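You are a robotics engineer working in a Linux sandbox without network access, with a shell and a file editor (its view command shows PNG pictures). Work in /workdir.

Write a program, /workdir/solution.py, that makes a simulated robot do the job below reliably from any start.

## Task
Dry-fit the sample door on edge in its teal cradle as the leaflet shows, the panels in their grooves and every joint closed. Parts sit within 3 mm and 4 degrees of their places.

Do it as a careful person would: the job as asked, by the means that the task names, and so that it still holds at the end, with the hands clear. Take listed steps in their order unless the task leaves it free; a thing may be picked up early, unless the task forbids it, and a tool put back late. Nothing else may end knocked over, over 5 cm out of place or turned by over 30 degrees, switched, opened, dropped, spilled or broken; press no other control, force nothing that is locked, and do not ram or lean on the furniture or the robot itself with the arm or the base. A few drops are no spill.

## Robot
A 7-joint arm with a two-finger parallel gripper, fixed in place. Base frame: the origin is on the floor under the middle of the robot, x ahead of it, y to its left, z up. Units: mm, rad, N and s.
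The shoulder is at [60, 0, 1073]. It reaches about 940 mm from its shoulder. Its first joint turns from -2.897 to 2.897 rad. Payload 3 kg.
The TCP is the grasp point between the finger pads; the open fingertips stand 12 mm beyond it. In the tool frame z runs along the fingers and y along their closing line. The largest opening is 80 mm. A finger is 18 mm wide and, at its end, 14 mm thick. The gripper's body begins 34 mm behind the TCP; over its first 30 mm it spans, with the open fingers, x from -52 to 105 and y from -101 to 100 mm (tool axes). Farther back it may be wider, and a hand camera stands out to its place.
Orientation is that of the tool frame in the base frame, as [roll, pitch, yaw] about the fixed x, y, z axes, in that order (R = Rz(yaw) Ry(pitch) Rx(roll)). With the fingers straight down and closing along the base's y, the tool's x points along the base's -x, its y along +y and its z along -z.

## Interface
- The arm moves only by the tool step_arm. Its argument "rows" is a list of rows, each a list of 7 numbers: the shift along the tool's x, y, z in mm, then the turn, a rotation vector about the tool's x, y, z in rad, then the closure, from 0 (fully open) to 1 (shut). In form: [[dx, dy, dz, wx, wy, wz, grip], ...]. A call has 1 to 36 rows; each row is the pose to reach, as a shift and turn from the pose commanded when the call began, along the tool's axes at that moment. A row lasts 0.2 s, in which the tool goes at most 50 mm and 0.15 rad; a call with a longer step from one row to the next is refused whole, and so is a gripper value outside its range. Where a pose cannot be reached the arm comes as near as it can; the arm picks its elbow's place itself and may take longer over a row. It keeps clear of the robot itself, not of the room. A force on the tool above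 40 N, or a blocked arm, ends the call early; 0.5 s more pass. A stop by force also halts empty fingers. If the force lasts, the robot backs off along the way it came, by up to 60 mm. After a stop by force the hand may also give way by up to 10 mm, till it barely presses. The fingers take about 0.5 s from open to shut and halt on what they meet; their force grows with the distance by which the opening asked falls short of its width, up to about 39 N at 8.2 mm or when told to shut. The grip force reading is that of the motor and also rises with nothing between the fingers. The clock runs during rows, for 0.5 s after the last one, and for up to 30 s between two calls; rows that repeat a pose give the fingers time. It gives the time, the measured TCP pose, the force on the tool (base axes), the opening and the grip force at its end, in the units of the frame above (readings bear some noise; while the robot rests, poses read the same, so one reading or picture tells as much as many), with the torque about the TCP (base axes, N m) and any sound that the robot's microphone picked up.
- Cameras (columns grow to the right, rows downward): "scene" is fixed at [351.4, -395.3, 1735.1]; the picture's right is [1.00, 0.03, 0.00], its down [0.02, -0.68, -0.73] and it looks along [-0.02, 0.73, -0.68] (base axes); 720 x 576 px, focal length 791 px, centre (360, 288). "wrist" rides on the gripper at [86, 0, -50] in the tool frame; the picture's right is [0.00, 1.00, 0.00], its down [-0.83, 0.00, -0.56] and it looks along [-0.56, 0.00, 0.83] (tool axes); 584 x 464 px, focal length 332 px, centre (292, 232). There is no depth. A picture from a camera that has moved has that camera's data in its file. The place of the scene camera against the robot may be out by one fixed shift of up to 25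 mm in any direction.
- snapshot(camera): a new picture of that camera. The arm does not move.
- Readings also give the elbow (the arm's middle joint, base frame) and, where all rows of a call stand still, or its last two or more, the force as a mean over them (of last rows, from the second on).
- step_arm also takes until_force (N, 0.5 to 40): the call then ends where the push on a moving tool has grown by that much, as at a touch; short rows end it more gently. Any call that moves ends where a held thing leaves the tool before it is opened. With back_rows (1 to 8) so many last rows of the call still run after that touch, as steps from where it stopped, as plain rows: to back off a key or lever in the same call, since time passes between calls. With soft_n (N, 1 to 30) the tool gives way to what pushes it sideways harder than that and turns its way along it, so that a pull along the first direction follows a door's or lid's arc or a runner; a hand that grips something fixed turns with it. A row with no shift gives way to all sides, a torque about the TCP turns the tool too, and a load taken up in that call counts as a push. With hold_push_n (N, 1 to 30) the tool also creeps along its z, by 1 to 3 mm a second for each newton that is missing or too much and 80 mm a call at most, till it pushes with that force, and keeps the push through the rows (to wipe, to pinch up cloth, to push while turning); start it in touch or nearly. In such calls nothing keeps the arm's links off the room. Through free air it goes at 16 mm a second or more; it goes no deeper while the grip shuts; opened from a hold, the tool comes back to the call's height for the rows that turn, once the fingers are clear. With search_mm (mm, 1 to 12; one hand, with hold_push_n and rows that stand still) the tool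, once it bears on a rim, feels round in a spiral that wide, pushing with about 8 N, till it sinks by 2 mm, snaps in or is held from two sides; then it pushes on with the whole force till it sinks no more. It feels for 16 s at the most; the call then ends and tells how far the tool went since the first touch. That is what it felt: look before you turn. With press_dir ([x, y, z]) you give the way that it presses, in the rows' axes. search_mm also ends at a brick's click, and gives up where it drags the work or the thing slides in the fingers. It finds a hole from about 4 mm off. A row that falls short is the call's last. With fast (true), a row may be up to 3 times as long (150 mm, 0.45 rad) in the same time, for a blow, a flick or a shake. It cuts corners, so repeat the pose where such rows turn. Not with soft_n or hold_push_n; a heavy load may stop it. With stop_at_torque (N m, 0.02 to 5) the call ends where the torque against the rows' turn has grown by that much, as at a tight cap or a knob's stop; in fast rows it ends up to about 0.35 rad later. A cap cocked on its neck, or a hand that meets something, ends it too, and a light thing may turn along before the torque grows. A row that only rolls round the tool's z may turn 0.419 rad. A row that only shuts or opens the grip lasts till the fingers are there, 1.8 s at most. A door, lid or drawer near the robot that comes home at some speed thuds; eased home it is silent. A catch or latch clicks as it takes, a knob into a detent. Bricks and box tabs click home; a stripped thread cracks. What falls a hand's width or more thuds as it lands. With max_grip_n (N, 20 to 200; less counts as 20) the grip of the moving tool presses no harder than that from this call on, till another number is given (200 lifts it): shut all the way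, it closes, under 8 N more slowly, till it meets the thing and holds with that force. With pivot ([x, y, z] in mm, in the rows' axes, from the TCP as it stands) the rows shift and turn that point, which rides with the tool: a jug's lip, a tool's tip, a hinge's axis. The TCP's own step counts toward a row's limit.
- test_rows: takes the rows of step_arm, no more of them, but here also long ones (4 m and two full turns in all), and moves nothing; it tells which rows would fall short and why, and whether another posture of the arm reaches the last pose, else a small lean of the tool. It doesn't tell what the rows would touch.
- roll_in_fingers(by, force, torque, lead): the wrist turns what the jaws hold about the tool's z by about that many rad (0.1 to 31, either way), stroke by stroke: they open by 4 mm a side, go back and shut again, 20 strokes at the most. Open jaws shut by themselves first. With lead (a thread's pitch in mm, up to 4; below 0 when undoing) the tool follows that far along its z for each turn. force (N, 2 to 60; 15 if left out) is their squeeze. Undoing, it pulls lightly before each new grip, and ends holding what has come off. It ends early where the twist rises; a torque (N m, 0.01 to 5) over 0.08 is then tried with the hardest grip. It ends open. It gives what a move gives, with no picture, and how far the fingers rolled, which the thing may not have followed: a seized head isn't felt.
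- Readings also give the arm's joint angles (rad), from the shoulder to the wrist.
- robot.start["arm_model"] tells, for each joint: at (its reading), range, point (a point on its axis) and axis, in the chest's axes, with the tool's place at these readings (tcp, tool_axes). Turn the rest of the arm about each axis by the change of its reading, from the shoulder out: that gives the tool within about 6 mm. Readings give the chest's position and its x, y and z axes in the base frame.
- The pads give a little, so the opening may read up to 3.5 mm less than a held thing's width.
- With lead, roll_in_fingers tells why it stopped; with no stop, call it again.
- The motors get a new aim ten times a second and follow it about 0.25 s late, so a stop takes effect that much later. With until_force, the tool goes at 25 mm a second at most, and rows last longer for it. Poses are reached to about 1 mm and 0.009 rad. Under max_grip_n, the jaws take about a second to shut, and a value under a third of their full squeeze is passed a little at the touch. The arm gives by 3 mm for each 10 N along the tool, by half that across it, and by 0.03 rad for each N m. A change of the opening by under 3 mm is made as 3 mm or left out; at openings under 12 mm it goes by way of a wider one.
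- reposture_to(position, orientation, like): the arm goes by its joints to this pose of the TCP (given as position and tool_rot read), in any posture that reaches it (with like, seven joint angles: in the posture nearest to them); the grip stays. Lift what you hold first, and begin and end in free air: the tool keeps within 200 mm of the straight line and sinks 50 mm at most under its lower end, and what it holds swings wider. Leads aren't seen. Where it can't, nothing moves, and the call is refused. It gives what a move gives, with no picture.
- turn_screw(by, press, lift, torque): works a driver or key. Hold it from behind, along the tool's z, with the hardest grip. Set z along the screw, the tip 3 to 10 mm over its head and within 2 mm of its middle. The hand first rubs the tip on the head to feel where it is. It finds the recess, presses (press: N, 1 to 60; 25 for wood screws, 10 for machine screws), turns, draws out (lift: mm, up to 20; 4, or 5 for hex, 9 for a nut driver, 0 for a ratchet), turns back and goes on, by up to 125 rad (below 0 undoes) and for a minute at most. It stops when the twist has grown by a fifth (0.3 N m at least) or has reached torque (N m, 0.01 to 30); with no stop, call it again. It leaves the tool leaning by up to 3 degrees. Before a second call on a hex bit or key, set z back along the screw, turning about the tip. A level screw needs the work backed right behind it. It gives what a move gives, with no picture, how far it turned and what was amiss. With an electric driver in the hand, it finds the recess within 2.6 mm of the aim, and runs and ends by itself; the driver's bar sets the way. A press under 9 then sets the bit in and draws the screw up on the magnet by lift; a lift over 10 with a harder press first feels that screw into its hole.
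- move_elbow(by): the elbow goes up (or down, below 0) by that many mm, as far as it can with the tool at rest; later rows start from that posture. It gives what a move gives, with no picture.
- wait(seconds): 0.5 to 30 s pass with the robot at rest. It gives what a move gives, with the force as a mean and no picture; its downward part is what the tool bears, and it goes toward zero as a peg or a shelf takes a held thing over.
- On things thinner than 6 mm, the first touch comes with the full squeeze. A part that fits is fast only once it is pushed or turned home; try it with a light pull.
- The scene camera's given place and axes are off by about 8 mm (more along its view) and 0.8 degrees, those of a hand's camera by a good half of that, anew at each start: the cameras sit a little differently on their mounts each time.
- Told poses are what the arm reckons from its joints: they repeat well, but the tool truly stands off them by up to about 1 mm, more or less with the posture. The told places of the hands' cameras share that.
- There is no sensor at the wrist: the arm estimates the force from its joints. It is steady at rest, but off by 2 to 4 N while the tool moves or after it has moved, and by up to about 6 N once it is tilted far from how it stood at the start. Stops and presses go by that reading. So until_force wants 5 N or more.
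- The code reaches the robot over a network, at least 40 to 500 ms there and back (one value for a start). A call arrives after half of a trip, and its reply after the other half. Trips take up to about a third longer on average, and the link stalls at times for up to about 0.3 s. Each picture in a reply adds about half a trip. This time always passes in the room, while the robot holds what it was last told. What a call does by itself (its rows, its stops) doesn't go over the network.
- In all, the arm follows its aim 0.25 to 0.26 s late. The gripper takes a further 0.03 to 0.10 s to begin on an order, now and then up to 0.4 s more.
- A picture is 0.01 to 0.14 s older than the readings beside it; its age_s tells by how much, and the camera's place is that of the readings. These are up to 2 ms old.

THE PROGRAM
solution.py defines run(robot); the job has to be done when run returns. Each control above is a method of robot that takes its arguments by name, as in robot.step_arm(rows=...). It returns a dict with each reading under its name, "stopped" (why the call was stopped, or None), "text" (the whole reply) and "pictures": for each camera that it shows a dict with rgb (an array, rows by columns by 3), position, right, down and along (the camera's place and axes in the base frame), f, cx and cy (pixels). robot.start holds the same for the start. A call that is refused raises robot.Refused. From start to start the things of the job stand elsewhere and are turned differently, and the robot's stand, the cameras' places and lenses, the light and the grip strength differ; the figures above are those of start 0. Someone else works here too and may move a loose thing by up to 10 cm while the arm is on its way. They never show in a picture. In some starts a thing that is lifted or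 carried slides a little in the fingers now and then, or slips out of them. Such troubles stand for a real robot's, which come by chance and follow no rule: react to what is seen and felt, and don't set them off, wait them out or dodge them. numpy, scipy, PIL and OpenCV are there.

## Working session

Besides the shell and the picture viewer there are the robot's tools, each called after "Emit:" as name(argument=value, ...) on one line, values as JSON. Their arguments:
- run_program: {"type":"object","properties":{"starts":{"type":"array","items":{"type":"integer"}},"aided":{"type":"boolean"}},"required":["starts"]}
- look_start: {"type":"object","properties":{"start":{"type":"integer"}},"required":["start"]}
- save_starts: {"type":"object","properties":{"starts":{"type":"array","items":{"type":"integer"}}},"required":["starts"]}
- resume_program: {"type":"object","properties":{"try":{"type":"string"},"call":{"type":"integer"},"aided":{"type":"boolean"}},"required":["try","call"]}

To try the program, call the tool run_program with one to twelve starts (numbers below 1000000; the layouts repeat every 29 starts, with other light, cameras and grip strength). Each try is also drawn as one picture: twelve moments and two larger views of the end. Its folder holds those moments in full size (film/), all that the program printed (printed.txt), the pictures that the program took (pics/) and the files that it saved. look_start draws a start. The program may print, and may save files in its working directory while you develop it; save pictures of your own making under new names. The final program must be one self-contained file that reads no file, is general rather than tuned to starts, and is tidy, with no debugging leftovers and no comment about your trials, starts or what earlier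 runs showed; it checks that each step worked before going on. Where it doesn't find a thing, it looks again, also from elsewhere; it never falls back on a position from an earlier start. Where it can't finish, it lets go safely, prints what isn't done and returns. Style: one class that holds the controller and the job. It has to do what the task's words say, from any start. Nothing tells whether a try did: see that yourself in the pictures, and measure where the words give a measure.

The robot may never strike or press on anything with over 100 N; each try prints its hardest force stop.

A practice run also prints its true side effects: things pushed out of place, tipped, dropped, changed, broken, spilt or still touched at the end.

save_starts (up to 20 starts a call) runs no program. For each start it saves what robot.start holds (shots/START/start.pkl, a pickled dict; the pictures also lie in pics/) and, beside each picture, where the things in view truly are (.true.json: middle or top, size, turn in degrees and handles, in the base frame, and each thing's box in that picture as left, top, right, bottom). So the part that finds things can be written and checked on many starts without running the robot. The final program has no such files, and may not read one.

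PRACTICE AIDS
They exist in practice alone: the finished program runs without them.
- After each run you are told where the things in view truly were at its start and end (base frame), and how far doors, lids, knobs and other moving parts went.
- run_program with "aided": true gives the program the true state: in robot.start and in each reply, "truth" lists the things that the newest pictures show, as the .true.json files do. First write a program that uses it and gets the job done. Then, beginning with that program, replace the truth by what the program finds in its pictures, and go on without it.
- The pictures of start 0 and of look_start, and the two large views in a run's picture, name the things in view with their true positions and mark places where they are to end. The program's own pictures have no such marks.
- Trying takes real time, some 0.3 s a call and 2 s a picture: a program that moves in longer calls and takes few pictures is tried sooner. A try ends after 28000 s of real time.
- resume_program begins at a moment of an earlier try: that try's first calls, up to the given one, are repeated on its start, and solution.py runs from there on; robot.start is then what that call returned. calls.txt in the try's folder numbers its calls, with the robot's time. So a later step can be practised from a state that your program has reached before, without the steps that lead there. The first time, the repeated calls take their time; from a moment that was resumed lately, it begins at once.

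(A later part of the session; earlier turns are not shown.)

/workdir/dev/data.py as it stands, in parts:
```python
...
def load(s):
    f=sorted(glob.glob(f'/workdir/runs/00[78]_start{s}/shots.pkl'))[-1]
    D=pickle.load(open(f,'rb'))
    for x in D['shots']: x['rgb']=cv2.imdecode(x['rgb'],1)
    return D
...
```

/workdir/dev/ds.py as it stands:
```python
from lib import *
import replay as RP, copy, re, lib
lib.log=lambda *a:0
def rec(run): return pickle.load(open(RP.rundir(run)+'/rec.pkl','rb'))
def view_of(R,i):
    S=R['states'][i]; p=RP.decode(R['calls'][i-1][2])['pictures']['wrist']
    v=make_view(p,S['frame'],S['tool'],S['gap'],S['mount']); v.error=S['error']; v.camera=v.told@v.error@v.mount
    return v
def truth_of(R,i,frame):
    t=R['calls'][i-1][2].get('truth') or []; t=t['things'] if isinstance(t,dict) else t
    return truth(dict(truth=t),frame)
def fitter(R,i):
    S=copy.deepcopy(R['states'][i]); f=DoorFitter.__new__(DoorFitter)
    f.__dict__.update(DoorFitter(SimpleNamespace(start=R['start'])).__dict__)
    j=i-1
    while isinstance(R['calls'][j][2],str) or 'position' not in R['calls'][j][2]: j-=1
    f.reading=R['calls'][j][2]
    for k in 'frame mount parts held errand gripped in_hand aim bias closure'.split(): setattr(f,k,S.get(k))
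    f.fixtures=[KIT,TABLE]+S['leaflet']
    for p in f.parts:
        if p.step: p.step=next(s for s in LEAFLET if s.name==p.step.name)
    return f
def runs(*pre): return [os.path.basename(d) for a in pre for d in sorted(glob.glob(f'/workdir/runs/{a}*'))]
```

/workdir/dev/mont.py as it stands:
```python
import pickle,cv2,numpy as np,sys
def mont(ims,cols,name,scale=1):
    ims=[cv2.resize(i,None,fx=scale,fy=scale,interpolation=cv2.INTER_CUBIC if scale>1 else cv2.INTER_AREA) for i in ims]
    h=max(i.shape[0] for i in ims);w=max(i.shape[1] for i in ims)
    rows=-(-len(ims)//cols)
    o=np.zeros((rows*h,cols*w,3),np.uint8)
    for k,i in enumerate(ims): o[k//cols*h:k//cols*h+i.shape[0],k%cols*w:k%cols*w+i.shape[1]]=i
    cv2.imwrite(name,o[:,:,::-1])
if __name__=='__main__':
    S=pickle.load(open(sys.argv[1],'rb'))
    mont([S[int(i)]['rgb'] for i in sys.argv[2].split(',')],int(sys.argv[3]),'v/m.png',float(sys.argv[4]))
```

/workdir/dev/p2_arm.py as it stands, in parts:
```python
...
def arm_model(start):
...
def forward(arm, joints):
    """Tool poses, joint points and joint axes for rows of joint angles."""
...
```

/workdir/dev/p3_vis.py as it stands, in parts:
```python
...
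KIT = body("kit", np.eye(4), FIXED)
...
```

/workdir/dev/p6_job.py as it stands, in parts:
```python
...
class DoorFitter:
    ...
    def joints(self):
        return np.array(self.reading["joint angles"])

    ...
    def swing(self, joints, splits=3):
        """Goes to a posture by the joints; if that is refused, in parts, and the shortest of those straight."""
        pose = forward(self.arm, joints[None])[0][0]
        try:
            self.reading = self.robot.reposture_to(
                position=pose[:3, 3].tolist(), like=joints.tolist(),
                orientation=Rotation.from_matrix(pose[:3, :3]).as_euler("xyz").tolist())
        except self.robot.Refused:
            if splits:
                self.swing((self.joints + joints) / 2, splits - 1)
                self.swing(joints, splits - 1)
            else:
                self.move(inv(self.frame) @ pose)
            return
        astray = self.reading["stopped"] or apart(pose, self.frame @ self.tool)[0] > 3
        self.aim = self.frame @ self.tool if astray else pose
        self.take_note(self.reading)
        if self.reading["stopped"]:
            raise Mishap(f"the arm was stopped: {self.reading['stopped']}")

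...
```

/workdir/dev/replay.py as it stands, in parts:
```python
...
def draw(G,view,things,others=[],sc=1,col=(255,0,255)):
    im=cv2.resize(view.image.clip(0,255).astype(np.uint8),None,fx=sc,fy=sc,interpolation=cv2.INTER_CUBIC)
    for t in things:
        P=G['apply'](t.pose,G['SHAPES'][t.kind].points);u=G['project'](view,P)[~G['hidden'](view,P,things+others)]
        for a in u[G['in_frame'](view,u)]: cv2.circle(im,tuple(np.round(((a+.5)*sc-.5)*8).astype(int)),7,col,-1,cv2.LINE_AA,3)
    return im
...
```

```bash
cd /workdir/dev && cat > t34.py <<'E'
from ds import *
from collections import Counter
rows=[];stops=Counter()
for run in runs('016','017'):
    R=rec(run); q=np.array(R['start']['joint angles']); arm=arm_model(R['start']); z=989
    for i,(n,k,r) in enumerate(R['calls'],1):
        if n=='reposture_to':
            like=np.array(k['like']); rows.append((run,i,isinstance(r,str),*like,k['position'][2]-732,z-732,*q,np.abs(np.array(r['joint angles'])-like).max() if not isinstance(r,str) else -1))
        if not isinstance(r,str) and 'joint angles' in r:
            q=np.array(r['joint angles']); z=r['position'][2]
            if r.get('stopped'):
                t=re.sub(r'[-\d.]+','#',r['stopped'])[:110]; stops[t]+=1
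                if 'blocked' in t or 'short' in t or 'limit' in t: print(run,i,q,r['stopped'][:90])
pickle.dump(rows,open('cache/repo.pkl','wb'))
for k,v in stops.most_common(): print(v,k)
X=np.array([r[2:] for r in rows],float); ref=X[:,0]>0
print(len(X),ref.sum())
for lo,hi in ((-1,-.4),(-.4,-.3),(-.3,-.2),(-.2,-.1),(-.1,0),(0,.1),(.1,.2),(.2,.3),(.3,.4),(.4,.6),(.6,4)):
    m=(X[:,6]>lo)&(X[:,6]<=hi); print('j6',lo,hi,m.sum(),ref[m].sum(), 'dev',np.percentile(X[m&~ref,-1],[50,90,100]).round(2) if (m&~ref).any() else '')
for r in rows:
    if r[2] and abs(r[8])>0.3: print(r[0],r[1],np.array(r[3:10]),np.round(r[10:12]),np.array(r[12:19]))
E
python t34.py
```

```text
017_start16 257 [ 1.11  0.48 -0.03  2.44  0.06  0.22  0.24] stopped in row 8: the force on the tool passed its limit at 40 N (the readings are from af
017_start23 110 [ 2.36  0.57 -1.03  2.11  2.77 -0.1  -2.  ] stopped in row 4: the arm was blocked (arm near the robot's body); the commanded pose is n
017_start23 114 [ 2.36  0.57 -1.03  2.11  2.77 -0.1  -2.  ] stopped in row 2: the arm was blocked (arm near the robot's body); the commanded pose is n
017_start23 117 [ 2.35  0.58 -1.02  2.11  2.75 -0.1  -1.98] stopped in row 6: the arm was blocked (arm near the robot's body); the commanded pose is n
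017_start23 120 [ 2.38  0.55 -1.04  2.12  2.73 -0.12 -1.98] stopped in row 1: the arm was blocked (arm near the robot's body); the commanded pose is n
017_start23 123 [ 2.37  0.55 -1.03  2.12  2.71 -0.11 -1.95] stopped in row 6: the arm was blocked (arm near the robot's body); the commanded pose is n
017_start23 126 [ 2.37  0.54 -1.03  2.11  2.69 -0.13 -1.94] stopped in row 4: the arm was blocked (arm near the robot's body); the commanded pose is n
017_start23 129 [ 2.35  0.56 -1.01  2.11  2.67 -0.11 -1.9 ] stopped in row 8: the arm was blocked (arm near the robot's body); the commanded pose is n
017_start23 131 [ 2.38  0.53 -1.03  2.12  2.65 -0.14 -1.9 ] stopped in row 2: the arm was blocked (arm near the robot's body); the commanded pose is n
017_start23 132 [ 2.37  0.54 -1.03  2.12  2.64 -0.13 -1.89] stopped in row 3: the arm was blocked (arm near the robot's body); the commanded pose is n
017_start23 135 [ 2.38  0.53 -1.03  2.12  2.62 -0.13 -1.88] stopped in row 5: the arm was blocked (arm near the robot's body); the commanded pose is n
017_start23 149 [ 2.35  0.52 -0.97  1.99  2.06 -0.21 -2.16] stopped in row 3: the arm was blocked (arm near the robot's body); the commanded pose is n
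017_start23 150 [ 2.35  0.55 -0.99  1.94  2.3  -0.19 -2.4 ] stopped in row 4: the arm was blocked (arm near the robot's body); the commanded pose is n
460 stopped in row #: the force on the tool changed by as much as was asked; the commanded pose now lies on the ro
12 stopped in row #: the arm was blocked (arm near the robot's body); the commanded pose is now the measured one
7 the held thing left the tool; the commanded pose is now the measured one
5 stopped in row #: the held thing left the tool; the commanded pose is now the measured one
1 stopped in row #: the force on the tool passed its limit at # N (the readings are from after the stop); the co
2980 97
j6 -1 -0.4 3 1 dev [0.09 0.15 0.16]
j6 -0.4 -0.3 14 6 dev [0.04 0.18 0.32]
j6 -0.3 -0.2 10 4 dev [0.08 0.17 0.21]
j6 -0.2 -0.1 24 12 dev [0.07 0.15 0.23]
j6 -0.1 0 16 1 dev [0.06 0.09 0.12]
j6 0 0.1 60 16 dev [0.04 0.08 1.67]
j6 0.1 0.2 56 6 dev [0.03 0.06 0.15]
j6 0.2 0.3 220 1 dev [0.03 0.07 0.62]
j6 0.3 0.4 258 4 dev [0.03 0.06 0.16]
j6 0.4 0.6 496 28 dev [0.02 0.06 0.15]
j6 0.6 4 1823 18 dev [0.02 0.06 0.33]
016_start1 144 [ 2.31  0.94 -0.74  1.77 -0.4   0.54 -1.28] [ 87. 260.] [ 0.64 -0.09  0.39  2.54 -0.28  0.26  0.5 ]
016_start1 146 [ 2.31  0.94 -0.74  1.77 -0.4   0.54 -1.28] [ 87. 127.] [ 1.44  0.42 -0.14  2.15 -0.37  0.41 -0.37]
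016_start1 148 [ 2.31  0.94 -0.74  1.77 -0.4   0.54 -1.28] [87. 76.] [ 1.87  0.68 -0.43  1.96 -0.4   0.48 -0.82]
016_start1 150 [ 2.31  0.94 -0.74  1.77 -0.4   0.54 -1.28] [87. 72.] [ 2.06  0.79 -0.55  1.86 -0.45  0.52 -1.02]
016_start1 165 [ 2.32  0.94 -0.75  1.77 -0.4   0.54 -1.28] [ 86. 134.] [ 1.78  0.63 -0.42  1.82 -0.34  0.76 -0.59]
016_start1 167 [ 2.32  0.94 -0.75  1.77 -0.4   0.54 -1.28] [ 86. 100.] [ 2.01  0.77 -0.54  1.79 -0.41  0.66 -0.91]
016_start1 169 [ 2.32  0.94 -0.75  1.77 -0.4   0.54 -1.28] [86. 89.] [ 2.12  0.84 -0.6   1.77 -0.47  0.62 -1.06]
016_start1 171 [ 2.32  0.94 -0.75  1.77 -0.4   0.54 -1.28] [86. 86.] [ 2.18  0.87 -0.63  1.76 -0.49  0.59 -1.13]
016_start1 188 [ 2.32  0.94 -0.75  1.77 -0.4   0.53 -1.28] [ 87. 125.] [ 1.43  0.43 -0.13  2.15 -0.37  0.41 -0.37]
016_start1 190 [ 2.32  0.94 -0.75  1.77 -0.4   0.53 -1.28] [87. 72.] [ 1.86  0.68 -0.42  1.96 -0.41  0.48 -0.81]
016_start1 192 [ 2.32  0.94 -0.75  1.77 -0.4   0.53 -1.28] [87. 69.] [ 2.06  0.8  -0.55  1.85 -0.46  0.52 -1.  ]
016_start1 194 [ 2.32  0.94 -0.75  1.77 -0.4   0.53 -1.28] [87. 74.] [ 2.15  0.85 -0.61  1.81 -0.49  0.54 -1.1 ]
016_start1 211 [ 2.31  0.94 -0.74  1.77 -0.41  0.54 -1.27] [ 86. 124.] [ 1.42  0.43 -0.12  2.15 -0.37  0.41 -0.37]
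016_start1 213 [ 2.31  0.94 -0.74  1.77 -0.41  0.54 -1.27] [86. 72.] [ 1.86  0.68 -0.43  1.96 -0.4   0.48 -0.81]
016_start1 215 [ 2.31  0.94 -0.74  1.77 -0.41  0.54 -1.27] [86. 70.] [ 2.05  0.8  -0.55  1.85 -0.46  0.53 -1.  ]
016_start1 217 [ 2.31  0.94 -0.74  1.77 -0.41  0.54 -1.27] [86. 74.] [ 2.15  0.85 -0.61  1.8  -0.49  0.55 -1.1 ]
016_start1 232 [ 2.31  0.94 -0.74  1.77 -0.41  0.54 -1.28] [ 86. 134.] [ 1.77  0.63 -0.41  1.81 -0.34  0.77 -0.59]
016_start1 234 [ 2.31  0.94 -0.74  1.77 -0.41  0.54 -1.28] [86. 99.] [ 2.    0.77 -0.53  1.78 -0.42  0.68 -0.91]
016_start1 236 [ 2.31  0.94 -0.74  1.77 -0.41  0.54 -1.28] [86. 88.] [ 2.12  0.84 -0.6   1.77 -0.48  0.62 -1.05]
016_start1 238 [ 2.31  0.94 -0.74  1.77 -0.41  0.54 -1.28] [86. 86.] [ 2.18  0.87 -0.63  1.76 -0.5   0.6  -1.14]
016_start1 254 [ 2.31  0.94 -0.74  1.77 -0.4   0.54 -1.28] [ 86. 260.] [ 0.62 -0.08  0.41  2.54 -0.29  0.26  0.52]
016_start1 256 [ 2.31  0.94 -0.74  1.77 -0.4   0.54 -1.28] [ 86. 126.] [ 1.44  0.43 -0.14  2.15 -0.36  0.41 -0.37]
016_start1 258 [ 2.31  0.94 -0.74  1.77 -0.4   0.54 -1.28] [86. 74.] [ 1.86  0.68 -0.43  1.96 -0.39  0.47 -0.82]
016_start1 260 [ 2.31  0.94 -0.74  1.77 -0.4   0.54 -1.28] [86. 72.] [ 2.05  0.79 -0.55  1.86 -0.46  0.52 -1.01]
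016_start1 276 [ 2.31  0.94 -0.74  1.76 -0.41  0.55 -1.27] [ 86. 260.] [ 0.62 -0.09  0.41  2.54 -0.27  0.27  0.49]
016_start1 278 [ 2.31  0.94 -0.74  1.76 -0.41  0.55 -1.27] [ 86. 128.] [ 1.43  0.42 -0.13  2.15 -0.36  0.41 -0.38]
016_start1 280 [ 2.31  0.94 -0.74  1.76 -0.41  0.55 -1.27] [86. 75.] [ 1.86  0.68 -0.43  1.95 -0.39  0.49 -0.82]
016_start1 282 [ 2.31  0.94 -0.74  1.76 -0.41  0.55 -1.27] [86. 71.] [ 2.06  0.8  -0.55  1.85 -0.46  0.53 -1.02]
016_start13 410 [-0.44 -0.11  0.61  2.34  0.77  0.68  1.71] [313. 313.] [-0.7   0.64  1.37  2.07 -0.73  0.54 -3.16]
016_start14 110 [ 2.33  0.73 -0.95  2.3  -0.23  0.7  -0.99] [86. 89.] [ 1.45  0.28 -0.27  2.45  0.13  0.61 -0.83]
016_start14 112 [ 2.33  0.73 -0.95  2.3  -0.23  0.7  -0.99] [86. 50.] [ 1.83  0.49 -0.56  2.37 -0.1   0.66 -0.87]
016_start14 114 [ 2.33  0.73 -0.95  2.3  -0.23  0.7  -0.99] [86. 54.] [ 2.03  0.59 -0.7   2.33 -0.23  0.69 -0.89]
016_start14 116 [ 2.33  0.73 -0.95  2.3  -0.23  0.7  -0.99] [86. 65.] [ 2.13  0.63 -0.79  2.31 -0.29  0.7  -0.9 ]
016_start7 92 [ 1.36  0.51 -0.65  1.87  0.13  0.76  0.16] [211.  70.] [0.6  1.25 0.07 0.9  0.79 0.69 1.68]
017_start16 68 [ 1.81  0.47 -0.33  1.96  1.91 -0.39 -1.28] [234. 280.] [ 1.66  0.6  -0.24  1.82  0.68 -0.24 -1.29]
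017_start23 5 [-0.13 -0.72  1.45  2.25  1.35  0.9   1.9 ] [313. 310.] [1.24 0.02 0.36 2.11 0.06 1.07 0.77]
017_start23 7 [-0.13 -0.72  1.45  2.25  1.35  0.9   1.9 ] [313. 412.] [ 0.56 -0.34  0.9   2.18  0.69  0.98  1.34]
017_start23 8 [ 0.22 -0.53  1.18  2.22  1.02  0.94  1.62] [391. 412.] [ 0.56 -0.34  0.9   2.18  0.69  0.98  1.34]
017_start23 10 [ 0.22 -0.53  1.18  2.22  1.02  0.94  1.62] [391. 410.] [ 0.41 -0.42  1.02  2.2   0.84  0.95  1.49]
017_start23 12 [-0.13 -0.72  1.45  2.25  1.35  0.9   1.9 ] [313. 391.] [ 0.34 -0.41  1.1   2.23  0.89  0.85  1.69]
017_start23 13 [ 0.11 -0.56  1.27  2.24  1.12  0.87  1.79] [366. 391.] [ 0.34 -0.41  1.1   2.23  0.89  0.85  1.69]
017_start23 15 [-0.13 -0.72  1.45  2.25  1.35  0.9   1.9 ] [313. 367.] [ 0.26 -0.38  1.19  2.26  0.94  0.73  1.89]
017_start23 162 [-0.13 -0.72  1.44  2.26  1.35  0.9   1.88] [312. 309.] [1.56 0.01 0.01 2.13 0.07 1.07 0.75]
017_start23 164 [-0.13 -0.72  1.44  2.26  1.35  0.9   1.88] [312. 435.] [ 0.72 -0.35  0.72  2.19  0.7   0.99  1.31]
017_start23 166 [-0.13 -0.72  1.44  2.26  1.35  0.9   1.88] [312. 411.] [ 0.31 -0.52  1.07  2.23  1.01  0.93  1.6 ]
017_start23 167 [ 0.09 -0.62  1.26  2.25  1.18  0.92  1.74] [371. 411.] [ 0.31 -0.52  1.07  2.23  1.01  0.93  1.6 ]
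017_start23 169 [-0.13 -0.72  1.44  2.26  1.35  0.9   1.88] [312. 371.] [ 0.19 -0.47  1.21  2.26  1.05  0.8   1.8 ]
017_start25 138 [ 2.4  -0.29 -1.36  2.26  1.85 -0.4  -1.89] [331. 306.] [ 1.61  0.1  -0.29  2.2   1.86 -0.1  -0.63]
017_start4 111 [ 2.18  0.72 -0.4   1.77 -1.11  0.39 -1.2 ] [129. 259.] [ 1.35 -0.14  0.04  2.56 -0.61  0.42  1.13]
017_start4 113 [ 2.18  0.72 -0.4   1.77 -1.11  0.39 -1.2 ] [129. 205.] [ 1.71  0.29 -0.12  2.16 -0.89  0.42 -0.01]
017_start4 115 [ 2.18  0.72 -0.4   1.77 -1.11  0.39 -1.2 ] [129. 166.] [ 1.9   0.5  -0.21  1.96 -1.03  0.42 -0.59]
017_start4 117 [ 2.18  0.72 -0.4   1.77 -1.11  0.39 -1.2 ] [129. 146.] [ 2.    0.6  -0.26  1.86 -1.1   0.42 -0.9 ]
017_start4 129 [ 1.7   0.22 -0.29  1.93  2.27 -0.48 -1.82] [330. 369.] [ 1.78  0.37 -0.25  1.91  0.94 -0.17 -1.46]
017_start5 69 [ 1.34  0.62 -0.57  1.94  1.82 -0.38 -0.99] [223. 262.] [ 0.77  0.24 -0.09  2.08  0.72  0.51  0.4 ]
017_start5 71 [ 1.34  0.62 -0.57  1.94  1.82 -0.38 -0.99] [223. 231.] [ 1.01  0.42 -0.28  2.02  1.24  0.05 -0.28]
017_start8 139 [ 2.38 -0.28 -1.34  2.27  1.86 -0.39 -1.89] [331. 422.] [ 2.1   0.32 -0.77  1.75  0.76  0.61 -1.27]
017_start8 141 [ 2.38 -0.28 -1.34  2.27  1.86 -0.39 -1.89] [331. 487.] [ 2.1   0.02 -0.91  2.01  1.31  0.1  -1.59]
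```

```bash
cd /workdir/dev && cat > t35.py <<'E'
from ds import *
rows=pickle.load(open('cache/repo.pkl','rb')); arms={}
for r in rows:
    if r[0] not in arms: arms[r[0]]=arm_model(rec(r[0])['start'])
P=np.array([forward(arms[r[0]],np.array([r[3:10]]))[1][0] for r in rows]); ref=np.array([r[2] for r in rows]); j6=np.array([r[8] for r in rows])
print({k:a.points[0].round() for k,a in arms.items()})
im=np.full((1000,1400,3),255,np.uint8)
for sel,col in ((~ref,(160,160,160)),(ref&(abs(j6)<.3),(0,160,0)),(ref&(j6<-.3),(0,0,255)),(ref&(j6>.3),(255,0,0))):
    for p in P[sel]:
        cv2.circle(im,(int(350+p[3,0]),int(600-p[3,1])),3,col,-1); cv2.circle(im,(int(1000+p[3,0]),int(1800-p[3,2])),3,col,-1)
for x in (350,1000): cv2.line(im,(x,0),(x,1000),(0,0,0))
cv2.line(im,(0,600),(700,600),(0,0,0))
cv2.imwrite('../v/m.png',im[100:900,:,::-1])
a=arms['017_start23']; print(forward(a,np.array([[2.36,.57,-1.03,2.11,2.77,-.1,-2],[2.35,0.52,-0.97,1.99,2.06,-0.21,-2.16]]))[1].round())
R=rec('017_start23'); print(R['calls'][109][2]['text'])
E
python t35.py
```

```text
{'016_start1': array([  60.,    0., 1073.]), '016_start12': array([  60.,    0., 1073.]), '016_start13': array([  60.,    0., 1073.]), '016_start14': array([  60.,    0., 1073.]), '016_start15': array([  60.,   -0., 1073.]), '016_start17': array([  60.,    0., 1073.]), '016_start18': array([  60.,   -0., 1073.]), '016_start24': array([  60.,   -0., 1073.]), '016_start26': array([  60.,    0., 1073.]), '016_start3': array([  60.,   -0., 1073.]), '016_start7': array([  60.,    0., 1073.]), '016_start9': array([  60.,    0., 1073.]), '017_start10': array([  60.,    0., 1073.]), '017_start16': array([  60.,   -0., 1073.]), '017_start19': array([  60.,    0., 1073.]), '017_start2': array([  60.,   -0., 1073.]), '017_start20':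 array([  60.,    0., 1073.]), '017_start22': array([  60.,    0., 1073.]), '017_start23': array([  60.,    0., 1073.]), '017_start25': array([  60.,    0., 1073.]), '017_start4': array([  60.,   -0., 1073.]), '017_start5': array([  60.,   -0., 1073.]), '017_start6': array([  60.,    0., 1073.]), '017_start8': array([  60.,   -0., 1073.])}
[[[  60.    0. 1073.]
  [  60.    0. 1073.]
  [ -61.  120. 1339.]
  [ -37.  195. 1316.]
  [ 122.  487. 1106.]
  [ 122.  487. 1106.]
  [ 213.  467. 1004.]]

 [[  60.    0. 1073.]
  [  60.    0. 1073.]
  [ -50.  112. 1347.]
  [ -30.  188. 1324.]
  [  91.  517. 1146.]
  [  91.  517. 1146.]
  [ 220.  531. 1098.]]]
time_s: 130.3
position: [264.3, 514.7, 933.5]
tool_rot: [3.141, 0.785, -2.356]
force: [-0.7, 0.9, 0.5]
torque: [-0.17, 0.08, -0.05]
finger_gap: 45.1
grip_force: 41.0
joint angles: [2.358, 0.567, -1.03, 2.114, 2.768, -0.105, -2.005]
elbow: [-36.2, 194.9, 1316.8]
joints allow a turn about the tool's z of: [4.189, 0.0]
chest position: [0.1, -0.1, 1072.8]
chest axes: [[1.0, 0.0, 0.0], [0.0, 1.0, 0.0001], [0.0, -0.0001, 1.0]]
stops so far: 1
stopped in row 4: the arm was blocked (arm near the robot's body); the commanded pose is now the measured one
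```

View /workdir/v/m.png

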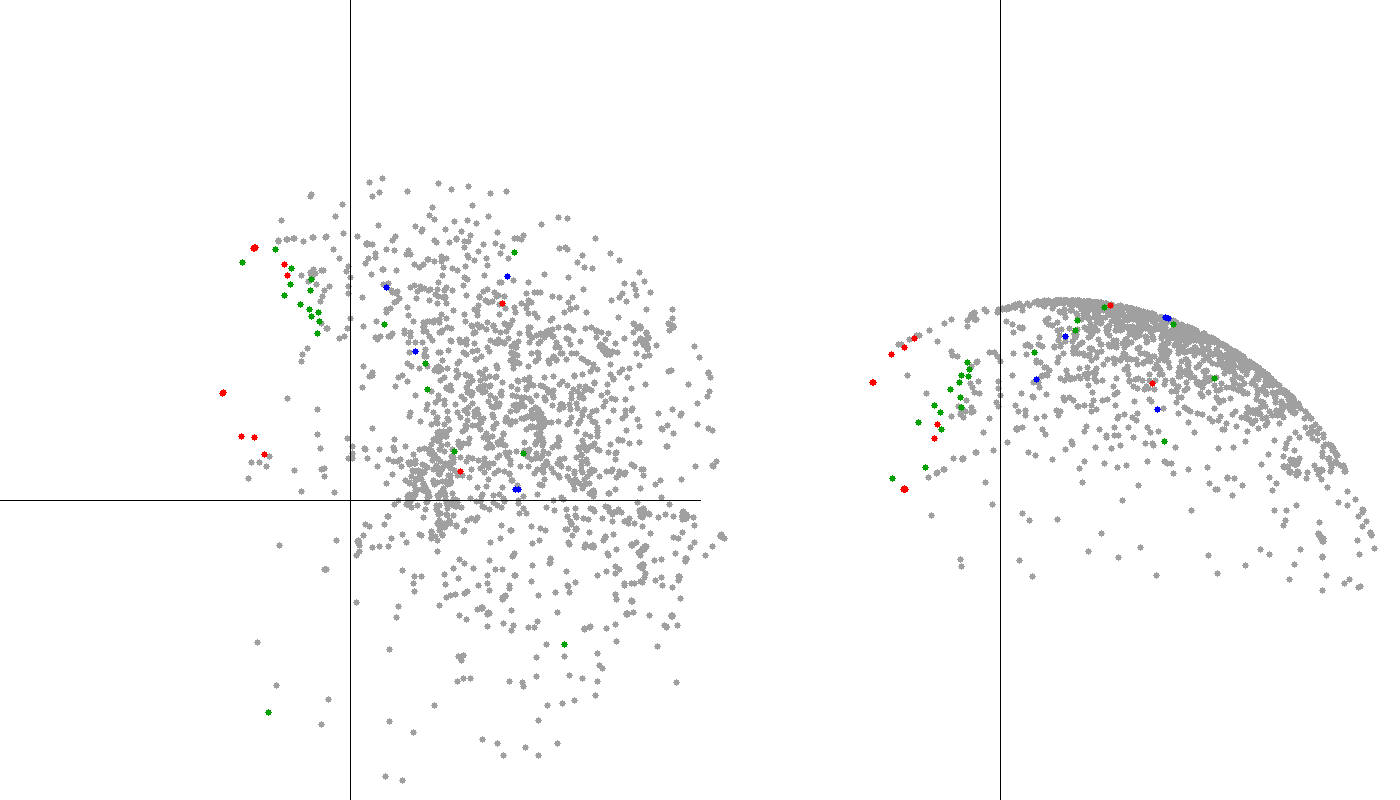

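View /workdir/runs/017_start23/film.png

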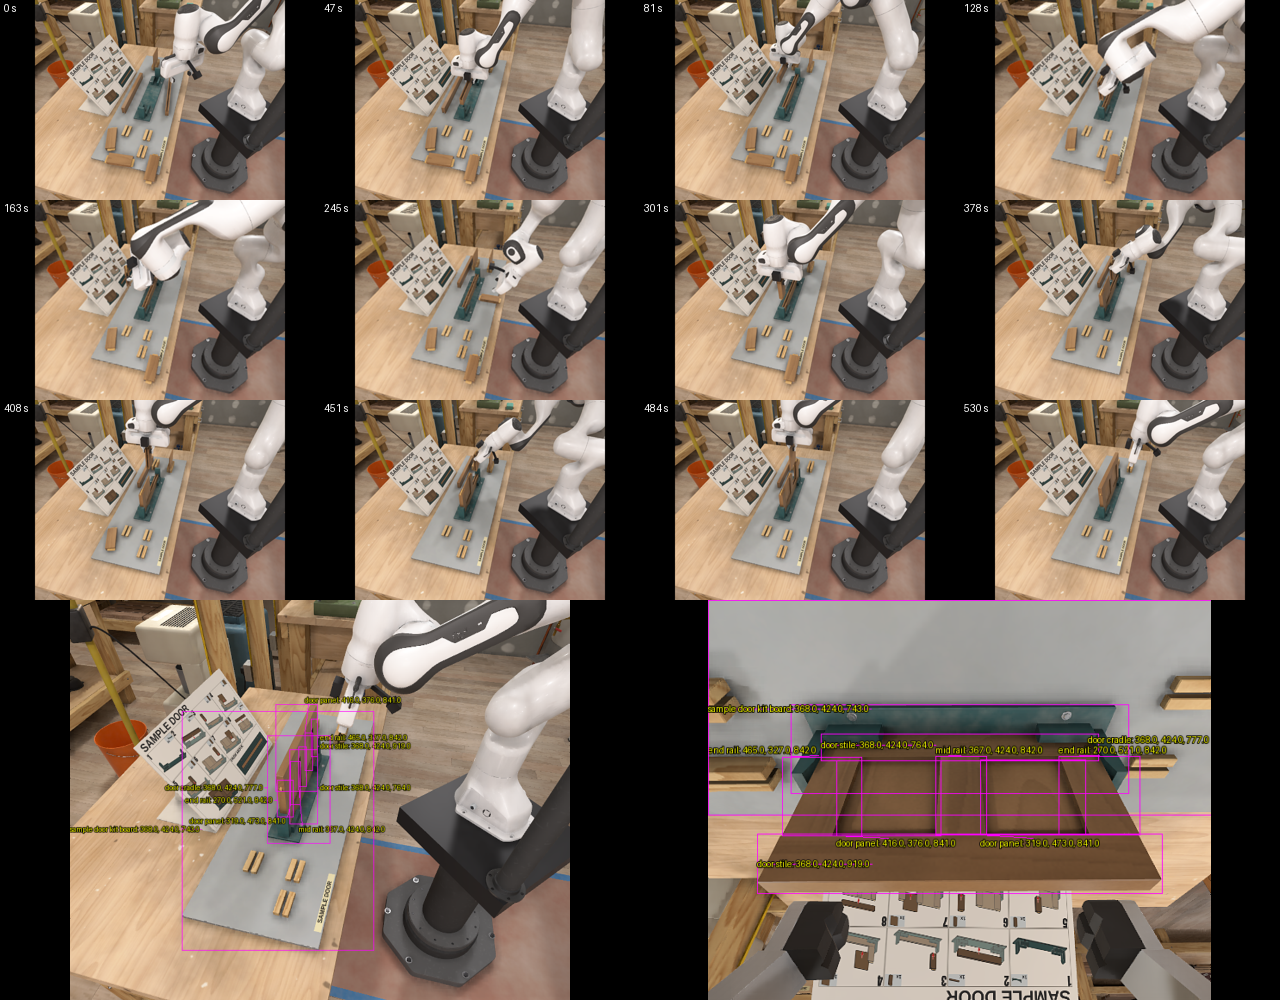

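```bash
cd /workdir/dev && cat >> t35.py <<'E'
print('refused, elbow in front')
for r,p in zip(rows,P):
    if r[2] and p[3,0]>-10: print(r[0],r[1],np.array(r[3:10]),p[2].round(),p[3].round(),'from',np.array(r[12:19]))
print('j6 low accepted')
for r,p in zip(rows,P):
    if not r[2] and r[8]<-.15: print(r[0],r[1],np.array(r[3:10]),round(r[-1],2))
print('behind')
L=sorted({(int(min(p[2,0],p[3,0])),*p[2].astype(int),*p[3].astype(int),r[2]) for r,p in zip(rows,P) if min(p[2,0],p[3,0])<-25 and p[3,1]>0})
for l in L: print(' '.join(map(str,l[1:-1])),'R' if l[-1] else '',end=' | ')
E
python t35.py | sed -n '/refused, elbow/,$p' | cut -c1-6000
```

```text
refused, elbow in front
016_start13 410 [-0.44 -0.11  0.61  2.34  0.77  0.68  1.71] [  29.   14. 1387.] [ 110.   29. 1395.] from [-0.7   0.64  1.37  2.07 -0.73  0.54 -3.16]
016_start18 97 [ 0.25  0.13  0.22  1.98 -1.24 -0.3  -0.68] [ 100.   10. 1386.] [ 173.   47. 1376.] from [-0.56 -0.14  0.95  1.81 -2.41 -0.48 -0.93]
016_start26 317 [-1.02  0.5   0.75  2.03 -1.73  0.01  1.26] [ 139. -129. 1351.] [ 214. -145. 1322.] from [-0.73  0.18  0.65  2.33 -1.68  0.07 -0.02]
016_start7 92 [ 1.36  0.51 -0.65  1.87  0.13  0.76  0.16] [  92.  151. 1349.] [ 152.  197. 1317.] from [0.6  1.25 0.07 0.9  0.79 0.69 1.68]
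016_start9 187 [ 1.37  0.76 -0.69  1.88  1.65 -0.29 -0.76] [ 104.  213. 1302.] [ 164.  248. 1259.] from [ 0.99  0.31 -0.46  2.33  0.88  0.07  0.71]
017_start16 68 [ 1.81  0.47 -0.33  1.96  1.91 -0.39 -1.28] [  27.  138. 1355.] [  36.  212. 1320.] from [ 1.66  0.6  -0.24  1.82  0.68 -0.24 -1.29]
017_start22 67 [ 2.12  0.4  -1.    2.14 -2.38  0.13 -3.42] [  -4.  104. 1364.] [  34.  176. 1347.] from [ 1.68  0.57 -0.48  1.88 -0.88  0.19 -2.61]
017_start25 67 [ 1.95  0.23 -0.91  2.21 -2.43  0.17 -3.54] [  33.   67. 1381.] [  75.  137. 1369.] from [ 1.87  0.39 -0.57  2.03 -1.38  0.69 -2.11]
017_start25 135 [ 1.69  0.1  -0.38  2.2   1.86 -0.1  -0.62] [  56.   32. 1388.] [  77.  111. 1380.] from [0.97 0.49 0.61 2.14 1.87 0.2  0.65]
017_start25 138 [ 2.4  -0.29 -1.36  2.26  1.85 -0.4  -1.89] [ 126.  -60. 1376.] [ 168.   11. 1381.] from [ 1.61  0.1  -0.29  2.2   1.86 -0.1  -0.63]
017_start25 139 [ 2.01 -0.09 -0.83  2.23  1.85 -0.25 -1.26] [  72.  -27. 1388.] [ 104.   49. 1393.] from [ 1.61  0.1  -0.29  2.2   1.86 -0.1  -0.63]
017_start4 129 [ 1.7   0.22 -0.29  1.93  2.27 -0.48 -1.82] [  51.   69. 1381.] [  65.  149. 1364.] from [ 1.78  0.37 -0.25  1.91  0.94 -0.17 -1.46]
017_start5 69 [ 1.34  0.62 -0.57  1.94  1.82 -0.38 -0.99] [ 101.  178. 1331.] [ 157.  223. 1291.] from [ 0.77  0.24 -0.09  2.08  0.72  0.51  0.4 ]
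017_start5 71 [ 1.34  0.62 -0.57  1.94  1.82 -0.38 -0.99] [ 101.  178. 1331.] [ 157.  223. 1291.] from [ 1.01  0.42 -0.28  2.02  1.24  0.05 -0.28]
017_start8 139 [ 2.38 -0.28 -1.34  2.27  1.86 -0.39 -1.89] [ 123.  -60. 1377.] [ 165.   10. 1382.] from [ 2.1   0.32 -0.77  1.75  0.76  0.61 -1.27]
017_start8 141 [ 2.38 -0.28 -1.34  2.27  1.86 -0.39 -1.89] [ 123.  -60. 1377.] [ 165.   10. 1382.] from [ 2.1   0.02 -0.91  2.01  1.31  0.1  -1.59]
j6 low accepted
016_start1 67 [ 2.02  0.8  -0.75  1.76  1.74 -0.16 -0.94] 0.03
016_start18 96 [-0.55 -0.14  0.94  1.82 -2.4  -0.48 -0.94] 0.01
016_start18 98 [-0.16 -0.01  0.58  1.89 -1.82 -0.39 -0.8 ] 0.32
016_start18 99 [ 0.25  0.13  0.22  1.98 -1.24 -0.3  -0.68] 0.05
016_start3 221 [-1.97 -0.17  0.98  2.36 -2.19 -0.31  0.56] 0.03
016_start9 189 [ 1.37  0.76 -0.69  1.88  1.65 -0.29 -0.76] 0.03
017_start16 67 [ 1.64  0.6  -0.2   1.8   0.77 -0.24 -1.4 ] 0.1
017_start16 69 [ 1.73  0.53 -0.29  1.89  1.3  -0.32 -1.29] 0.04
017_start16 70 [ 1.81  0.47 -0.33  1.96  1.91 -0.39 -1.28] 0.12
017_start23 104 [ 2.38  0.44 -0.94  2.22  1.75 -0.18 -1.21] 0.05
017_start23 140 [ 2.4   0.46 -1.03  2.08  2.2  -0.22 -1.89] 0.13
017_start23 209 [ 2.53  0.37 -1.55  2.36 -2.24 -0.21 -2.8 ] 0.21
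017_start25 140 [ 1.81  0.   -0.56  2.21  1.86 -0.18 -0.94] 0.23
017_start25 141 [ 2.01 -0.09 -0.83  2.23  1.85 -0.25 -1.26] 0.07
017_start25 142 [ 2.4  -0.29 -1.36  2.26  1.85 -0.4  -1.89] 0.02
017_start4 128 [ 1.81  0.38 -0.27  1.87  1.1  -0.16 -1.6 ] 0.16
017_start4 130 [ 1.74  0.3  -0.27  1.92  1.61 -0.32 -1.64] 0.04
017_start4 131 [ 1.7   0.22 -0.29  1.93  2.27 -0.48 -1.82] 0.16
017_start5 72 [ 1.18  0.52 -0.42  1.98  1.53 -0.16 -0.63] 0.06
017_start5 73 [ 1.34  0.62 -0.57  1.94  1.82 -0.38 -0.99] 0.04
017_start8 143 [ 2.38 -0.28 -1.34  2.27  1.86 -0.39 -1.89] 0.11
behind
-145 26 1311 -127 106 1317 R | -145 27 1311 -126 107 1317 R | -130 -46 1320 -101 21 1355  | -127 68 1318 -62 101 1358  | -125 169 1264 -107 237 1221 R | -122 -16 1330 -108 63 1345 R | -114 -40 1333 -98 37 1355  | -114 -36 1333 -90 37 1360  | -113 -26 1335 -80 43 1364  | -113 187 1259 -96 251 1210 R | -112 -26 1336 -80 43 1364  | -112 187 1259 -96 251 1210 R | -112 187 1259 -95 251 1210 R | -112 187 1259 -95 252 1210 R | -111 90 1322 -48 138 1348  | -111 187 1260 -95 252 1211 R | -111 188 1259 -95 252 1210 R | -111 188 1259 -94 252 1210 R | -107 -18 1340 -95 62 1352 R | -107 92 1324 -47 145 1344  | -100 59 1338 -32 90 1373  | -100 94 1328 -42 151 1343  | -96 184 1276 -74 250 1232 R | -95 -34 1345 -85 45 1361 R | -93 -46 1344 -83 33 1364  | -88 161 1300 -58 231 1270 R | -88 195 1272 -71 258 1222  | -87 195 1272 -71 259 1222  | -86 152 1307 -62 224 1275 R | -83 141 1316 -59 215 1287 R | -82 129 1323 -65 204 1294 R | -80 224 1245 -68 279 1184  | -79 -61 1349 -48 8 1380  | -79 197 1276 -63 260 1226  | -78 197 1277 -62 260 1227  | -77 153 1313 -48 224 1283  | -73 197 1280 -56 261 1230  | -72 -14 1359 -29 51 1382  | -72 198 1280 -55 261 1230  | -71 40 1357 2 53 1390  | -71 193 1285 -46 258 1241  | -70 146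 1321 -41 218 1293  | -69 -36 1358 -28 30 1385  | -69 140 1324 0 181 1338  | -69 156 1315 -39 227 1285  | -68 -34 1359 -25 31 1386  | -67 119 1335 -49 195 1310 R | -67 153 1318 -38 224 1288  | -58 169 1311 -65 235 1261 R | -63 -50 1359 -55 29 1376  | -62 151 1321 -37 223 1289  | -60 -10 1365 -32 65 1379  | -60 114 1341 -40 190 1317 R | -56 106 1346 -38 183 1324 R | -54 -12 1367 2 41 1391  | -54 129 1337 -27 203 1312  | -54 135 1334 -39 209 1302 R | -53 53 1363 22 71 1389  | -53 91 1353 19 123 1372  | -53 147 1328 -38 220 1292 R | -53 198 1291 -37 262 1241  | -53 199 1290 -37 262 1240  | -52 0 1368 -2 61 1387  | -52 153 1324 -38 225 1287  | -52 198 1291 -36 262 1241  | -51 7 1368 14 51 1392  | -51 159 1321 -36 230 1282  | -50 100 1351 -30 178 1330 R | -50 158 1322 -26 229 1288  | -49 60 1363 12 112 1375  | -48 141 1333 -33 215 1299  | -47 87 1356 -32 166 1337 R | -47 88 1356 -10 161 1347  | -47 110 1348 -31 187 1323  | -47 110 1348 -31 187 1323 R | -47 136 1336 -25 209 1307  | -46 81 1359 22 124 1372  | -46 174 1314 -10 241 1281  | -45 122 1344 -29 198 1316  | -45 138 1336 -1 206 1318  | -43 98 1354 -28 176 1333  | -43 225 1268 -14 283 1217  | -42 -27 1370 -1 41 1390  | -42 93 1356 -23 171 1337  | -42 140 1336 -20 213 1306  | -42 198 1296 -24 262 1247  | -42 264 1212 -39 303 1140  | -41 90 1357 -5 163 1347  | -41 199 1296 -23 263 1247  | -39 203 1293 -6 266 1249  | -39 268 1207 -38 305 1133  | -38 183 1310 -16 250 1267  | -37 92 1358 -22 171 1338  | -37 169 1321 21 225 1306  | -29 156 1332 -34 226 1288  | -32 65 1367 13 133 1367  | -31 -56 1369 -25 23 1387  | -28 94 1361 -2 171 1343  | -28 157 1332 -3 228 1297  | -21 160 1332 -28 229 1287  | -26 -29 1375 2 46 1391  | -26 222 1280 28 274 1247  | -25 171 1324 15 236 1294  | 
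```

```bash
cd /workdir/dev && cat > ovs.py <<'E'
# overlay of the recorded beliefs on given looks: ovs.py RUN ids cols scale
from ds import *
from mont import mont
R=rec(sys.argv[1]); out=[]
for i in map(int,sys.argv[2].split(',')):
    S=R['states'][i]; out.append(draw(view_of(R,i),S['parts'],[KIT],1))
    print(i,S['where'],[(t[0],t[1].round(),round(t[2]),t[3]) for t in truth_of(R,i,S['frame']) if 'rail' in t[0]])
mont(out,int(sys.argv[3]),'/workdir/v/m.png',float(sys.argv[4]))
E
python ovs.py 017_start16 226,237,240,297 2 1.1; sed -n '/^301/,/^345/p' ../runs/017_start16/log.txt | grep -v inspect | cut -c1-160
```

```text
226 hover [('end rail', array([-138.,    1.,  110.]), 0, 0), ('mid rail', array([ -0.,  -1., 110.]), 0, 180), ('end rail', array([-373.,  -95.,   16.]), -90, 90)]
237 check_hold [('end rail', array([-138.,    1.,  110.]), 0, 0), ('mid rail', array([ -0.,  -1., 110.]), 0, 180), ('end rail', array([   0., -119.,   50.]), 0, 90)]
240 check_hold [('end rail', array([-138.,    1.,  110.]), 0, 0), ('mid rail', array([ -0.,  -1., 110.]), 0, 180), ('end rail', array([  -0., -119.,   19.]), 0, 90)]
297 hover [('end rail', array([-138.,    1.,  110.]), 0, 0), ('mid rail', array([ -0.,  -1., 110.]), 0, 180), ('end rail', array([-374.,  -97.,   16.]), -90, 90)]
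301 gap 46.9 24.1 [1.2 -1.3 3.6]
308 hold end rail 0.21 [-0.29 0.39 -1.2 -0.06 -1.2 0.06] [-0.61 -117 49.4]
311 hold end rail 0.19 [-0.11 0.33 -0.69 -0.01 -0.23 -0.19] [-0.16 -118.2 19.7]
313 lower [-0.15 0.77 3.7] [0.5 0.7 0.4] True
316 lower [-0.4 0.56 3.4] [-0.3 -0.1 -1.1] True
322 STEP right end rail
322 pick end rail 0 72 [-0.4 -115.9 12.9] [0 -4 -40 -35.2 -35.2 -84.9]
326 hover end rail 0.72 [1.4 2.4 -0.95 -0.32 -0.15 0.06] [1 -116.9 10.6]
330 gap 45.1 23.7 [3.4 -0.6 4.6]
337 hold end rail 0.8 [0.65 -0.19 1.8 0.06 -0.18 -0.24] [138.2 1.3 192.9]
340 hold end rail 0.74 [0.59 -0.26 1.7 -0.01 0.06 -0.21] [138 0.02 161.9]
342 lower [-0.42 0.09 -1.5] [2 -0.4 2.4] True
349 STEP right panel
349 pick panel 0 28 [311.1 -60.1 64] [0 0 40.5 180 0 0]
351 hover panel 0.61 [-0.74 -0.03 0.06 -0.52 -0.08 0.25] [310.4 -60.1 64]
355 gap 5.9 24.8 [1 -0.2 -0.2]
360 hold panel 0.44 [0.07 -0.39 -0.06 -0.25 0.25 -0.14] [69.2 0.1 280.2]
363 hold panel 0.5 [0.3 -0.07 -0.04 -0.18 -0.09 0.02] [69 0.33 247.7]
366 lower [0.04 0.8 0.36] [-1.8 0.3 1.1] True
371 STEP top stile
371 pick top stile 0 41 [213.4 95.6 20.1] [0 0 4.5 180 0 0]
375 hover top stile 0.61 [0.02 0.11 -0.01 -0.01 -0.07 -0.17] [213.4 95.8 20.1]
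379 gap 18.9 23.8 [0.3 -0.1 0]
385 hold top stile 0.73 [-0.05 0.19 -0.25 0.01 0.55 0.04] [-0.1 0.11 239.2]
388 hold top stile 0.67 [-0.11 -0.02 -0.33 -0.03 1.2 -0.16] [-0.04 -0.13 205.6]
390 lower [0.64 0.7 -1.1] [0.8 -0.8 0.6] True
395 END  2
```

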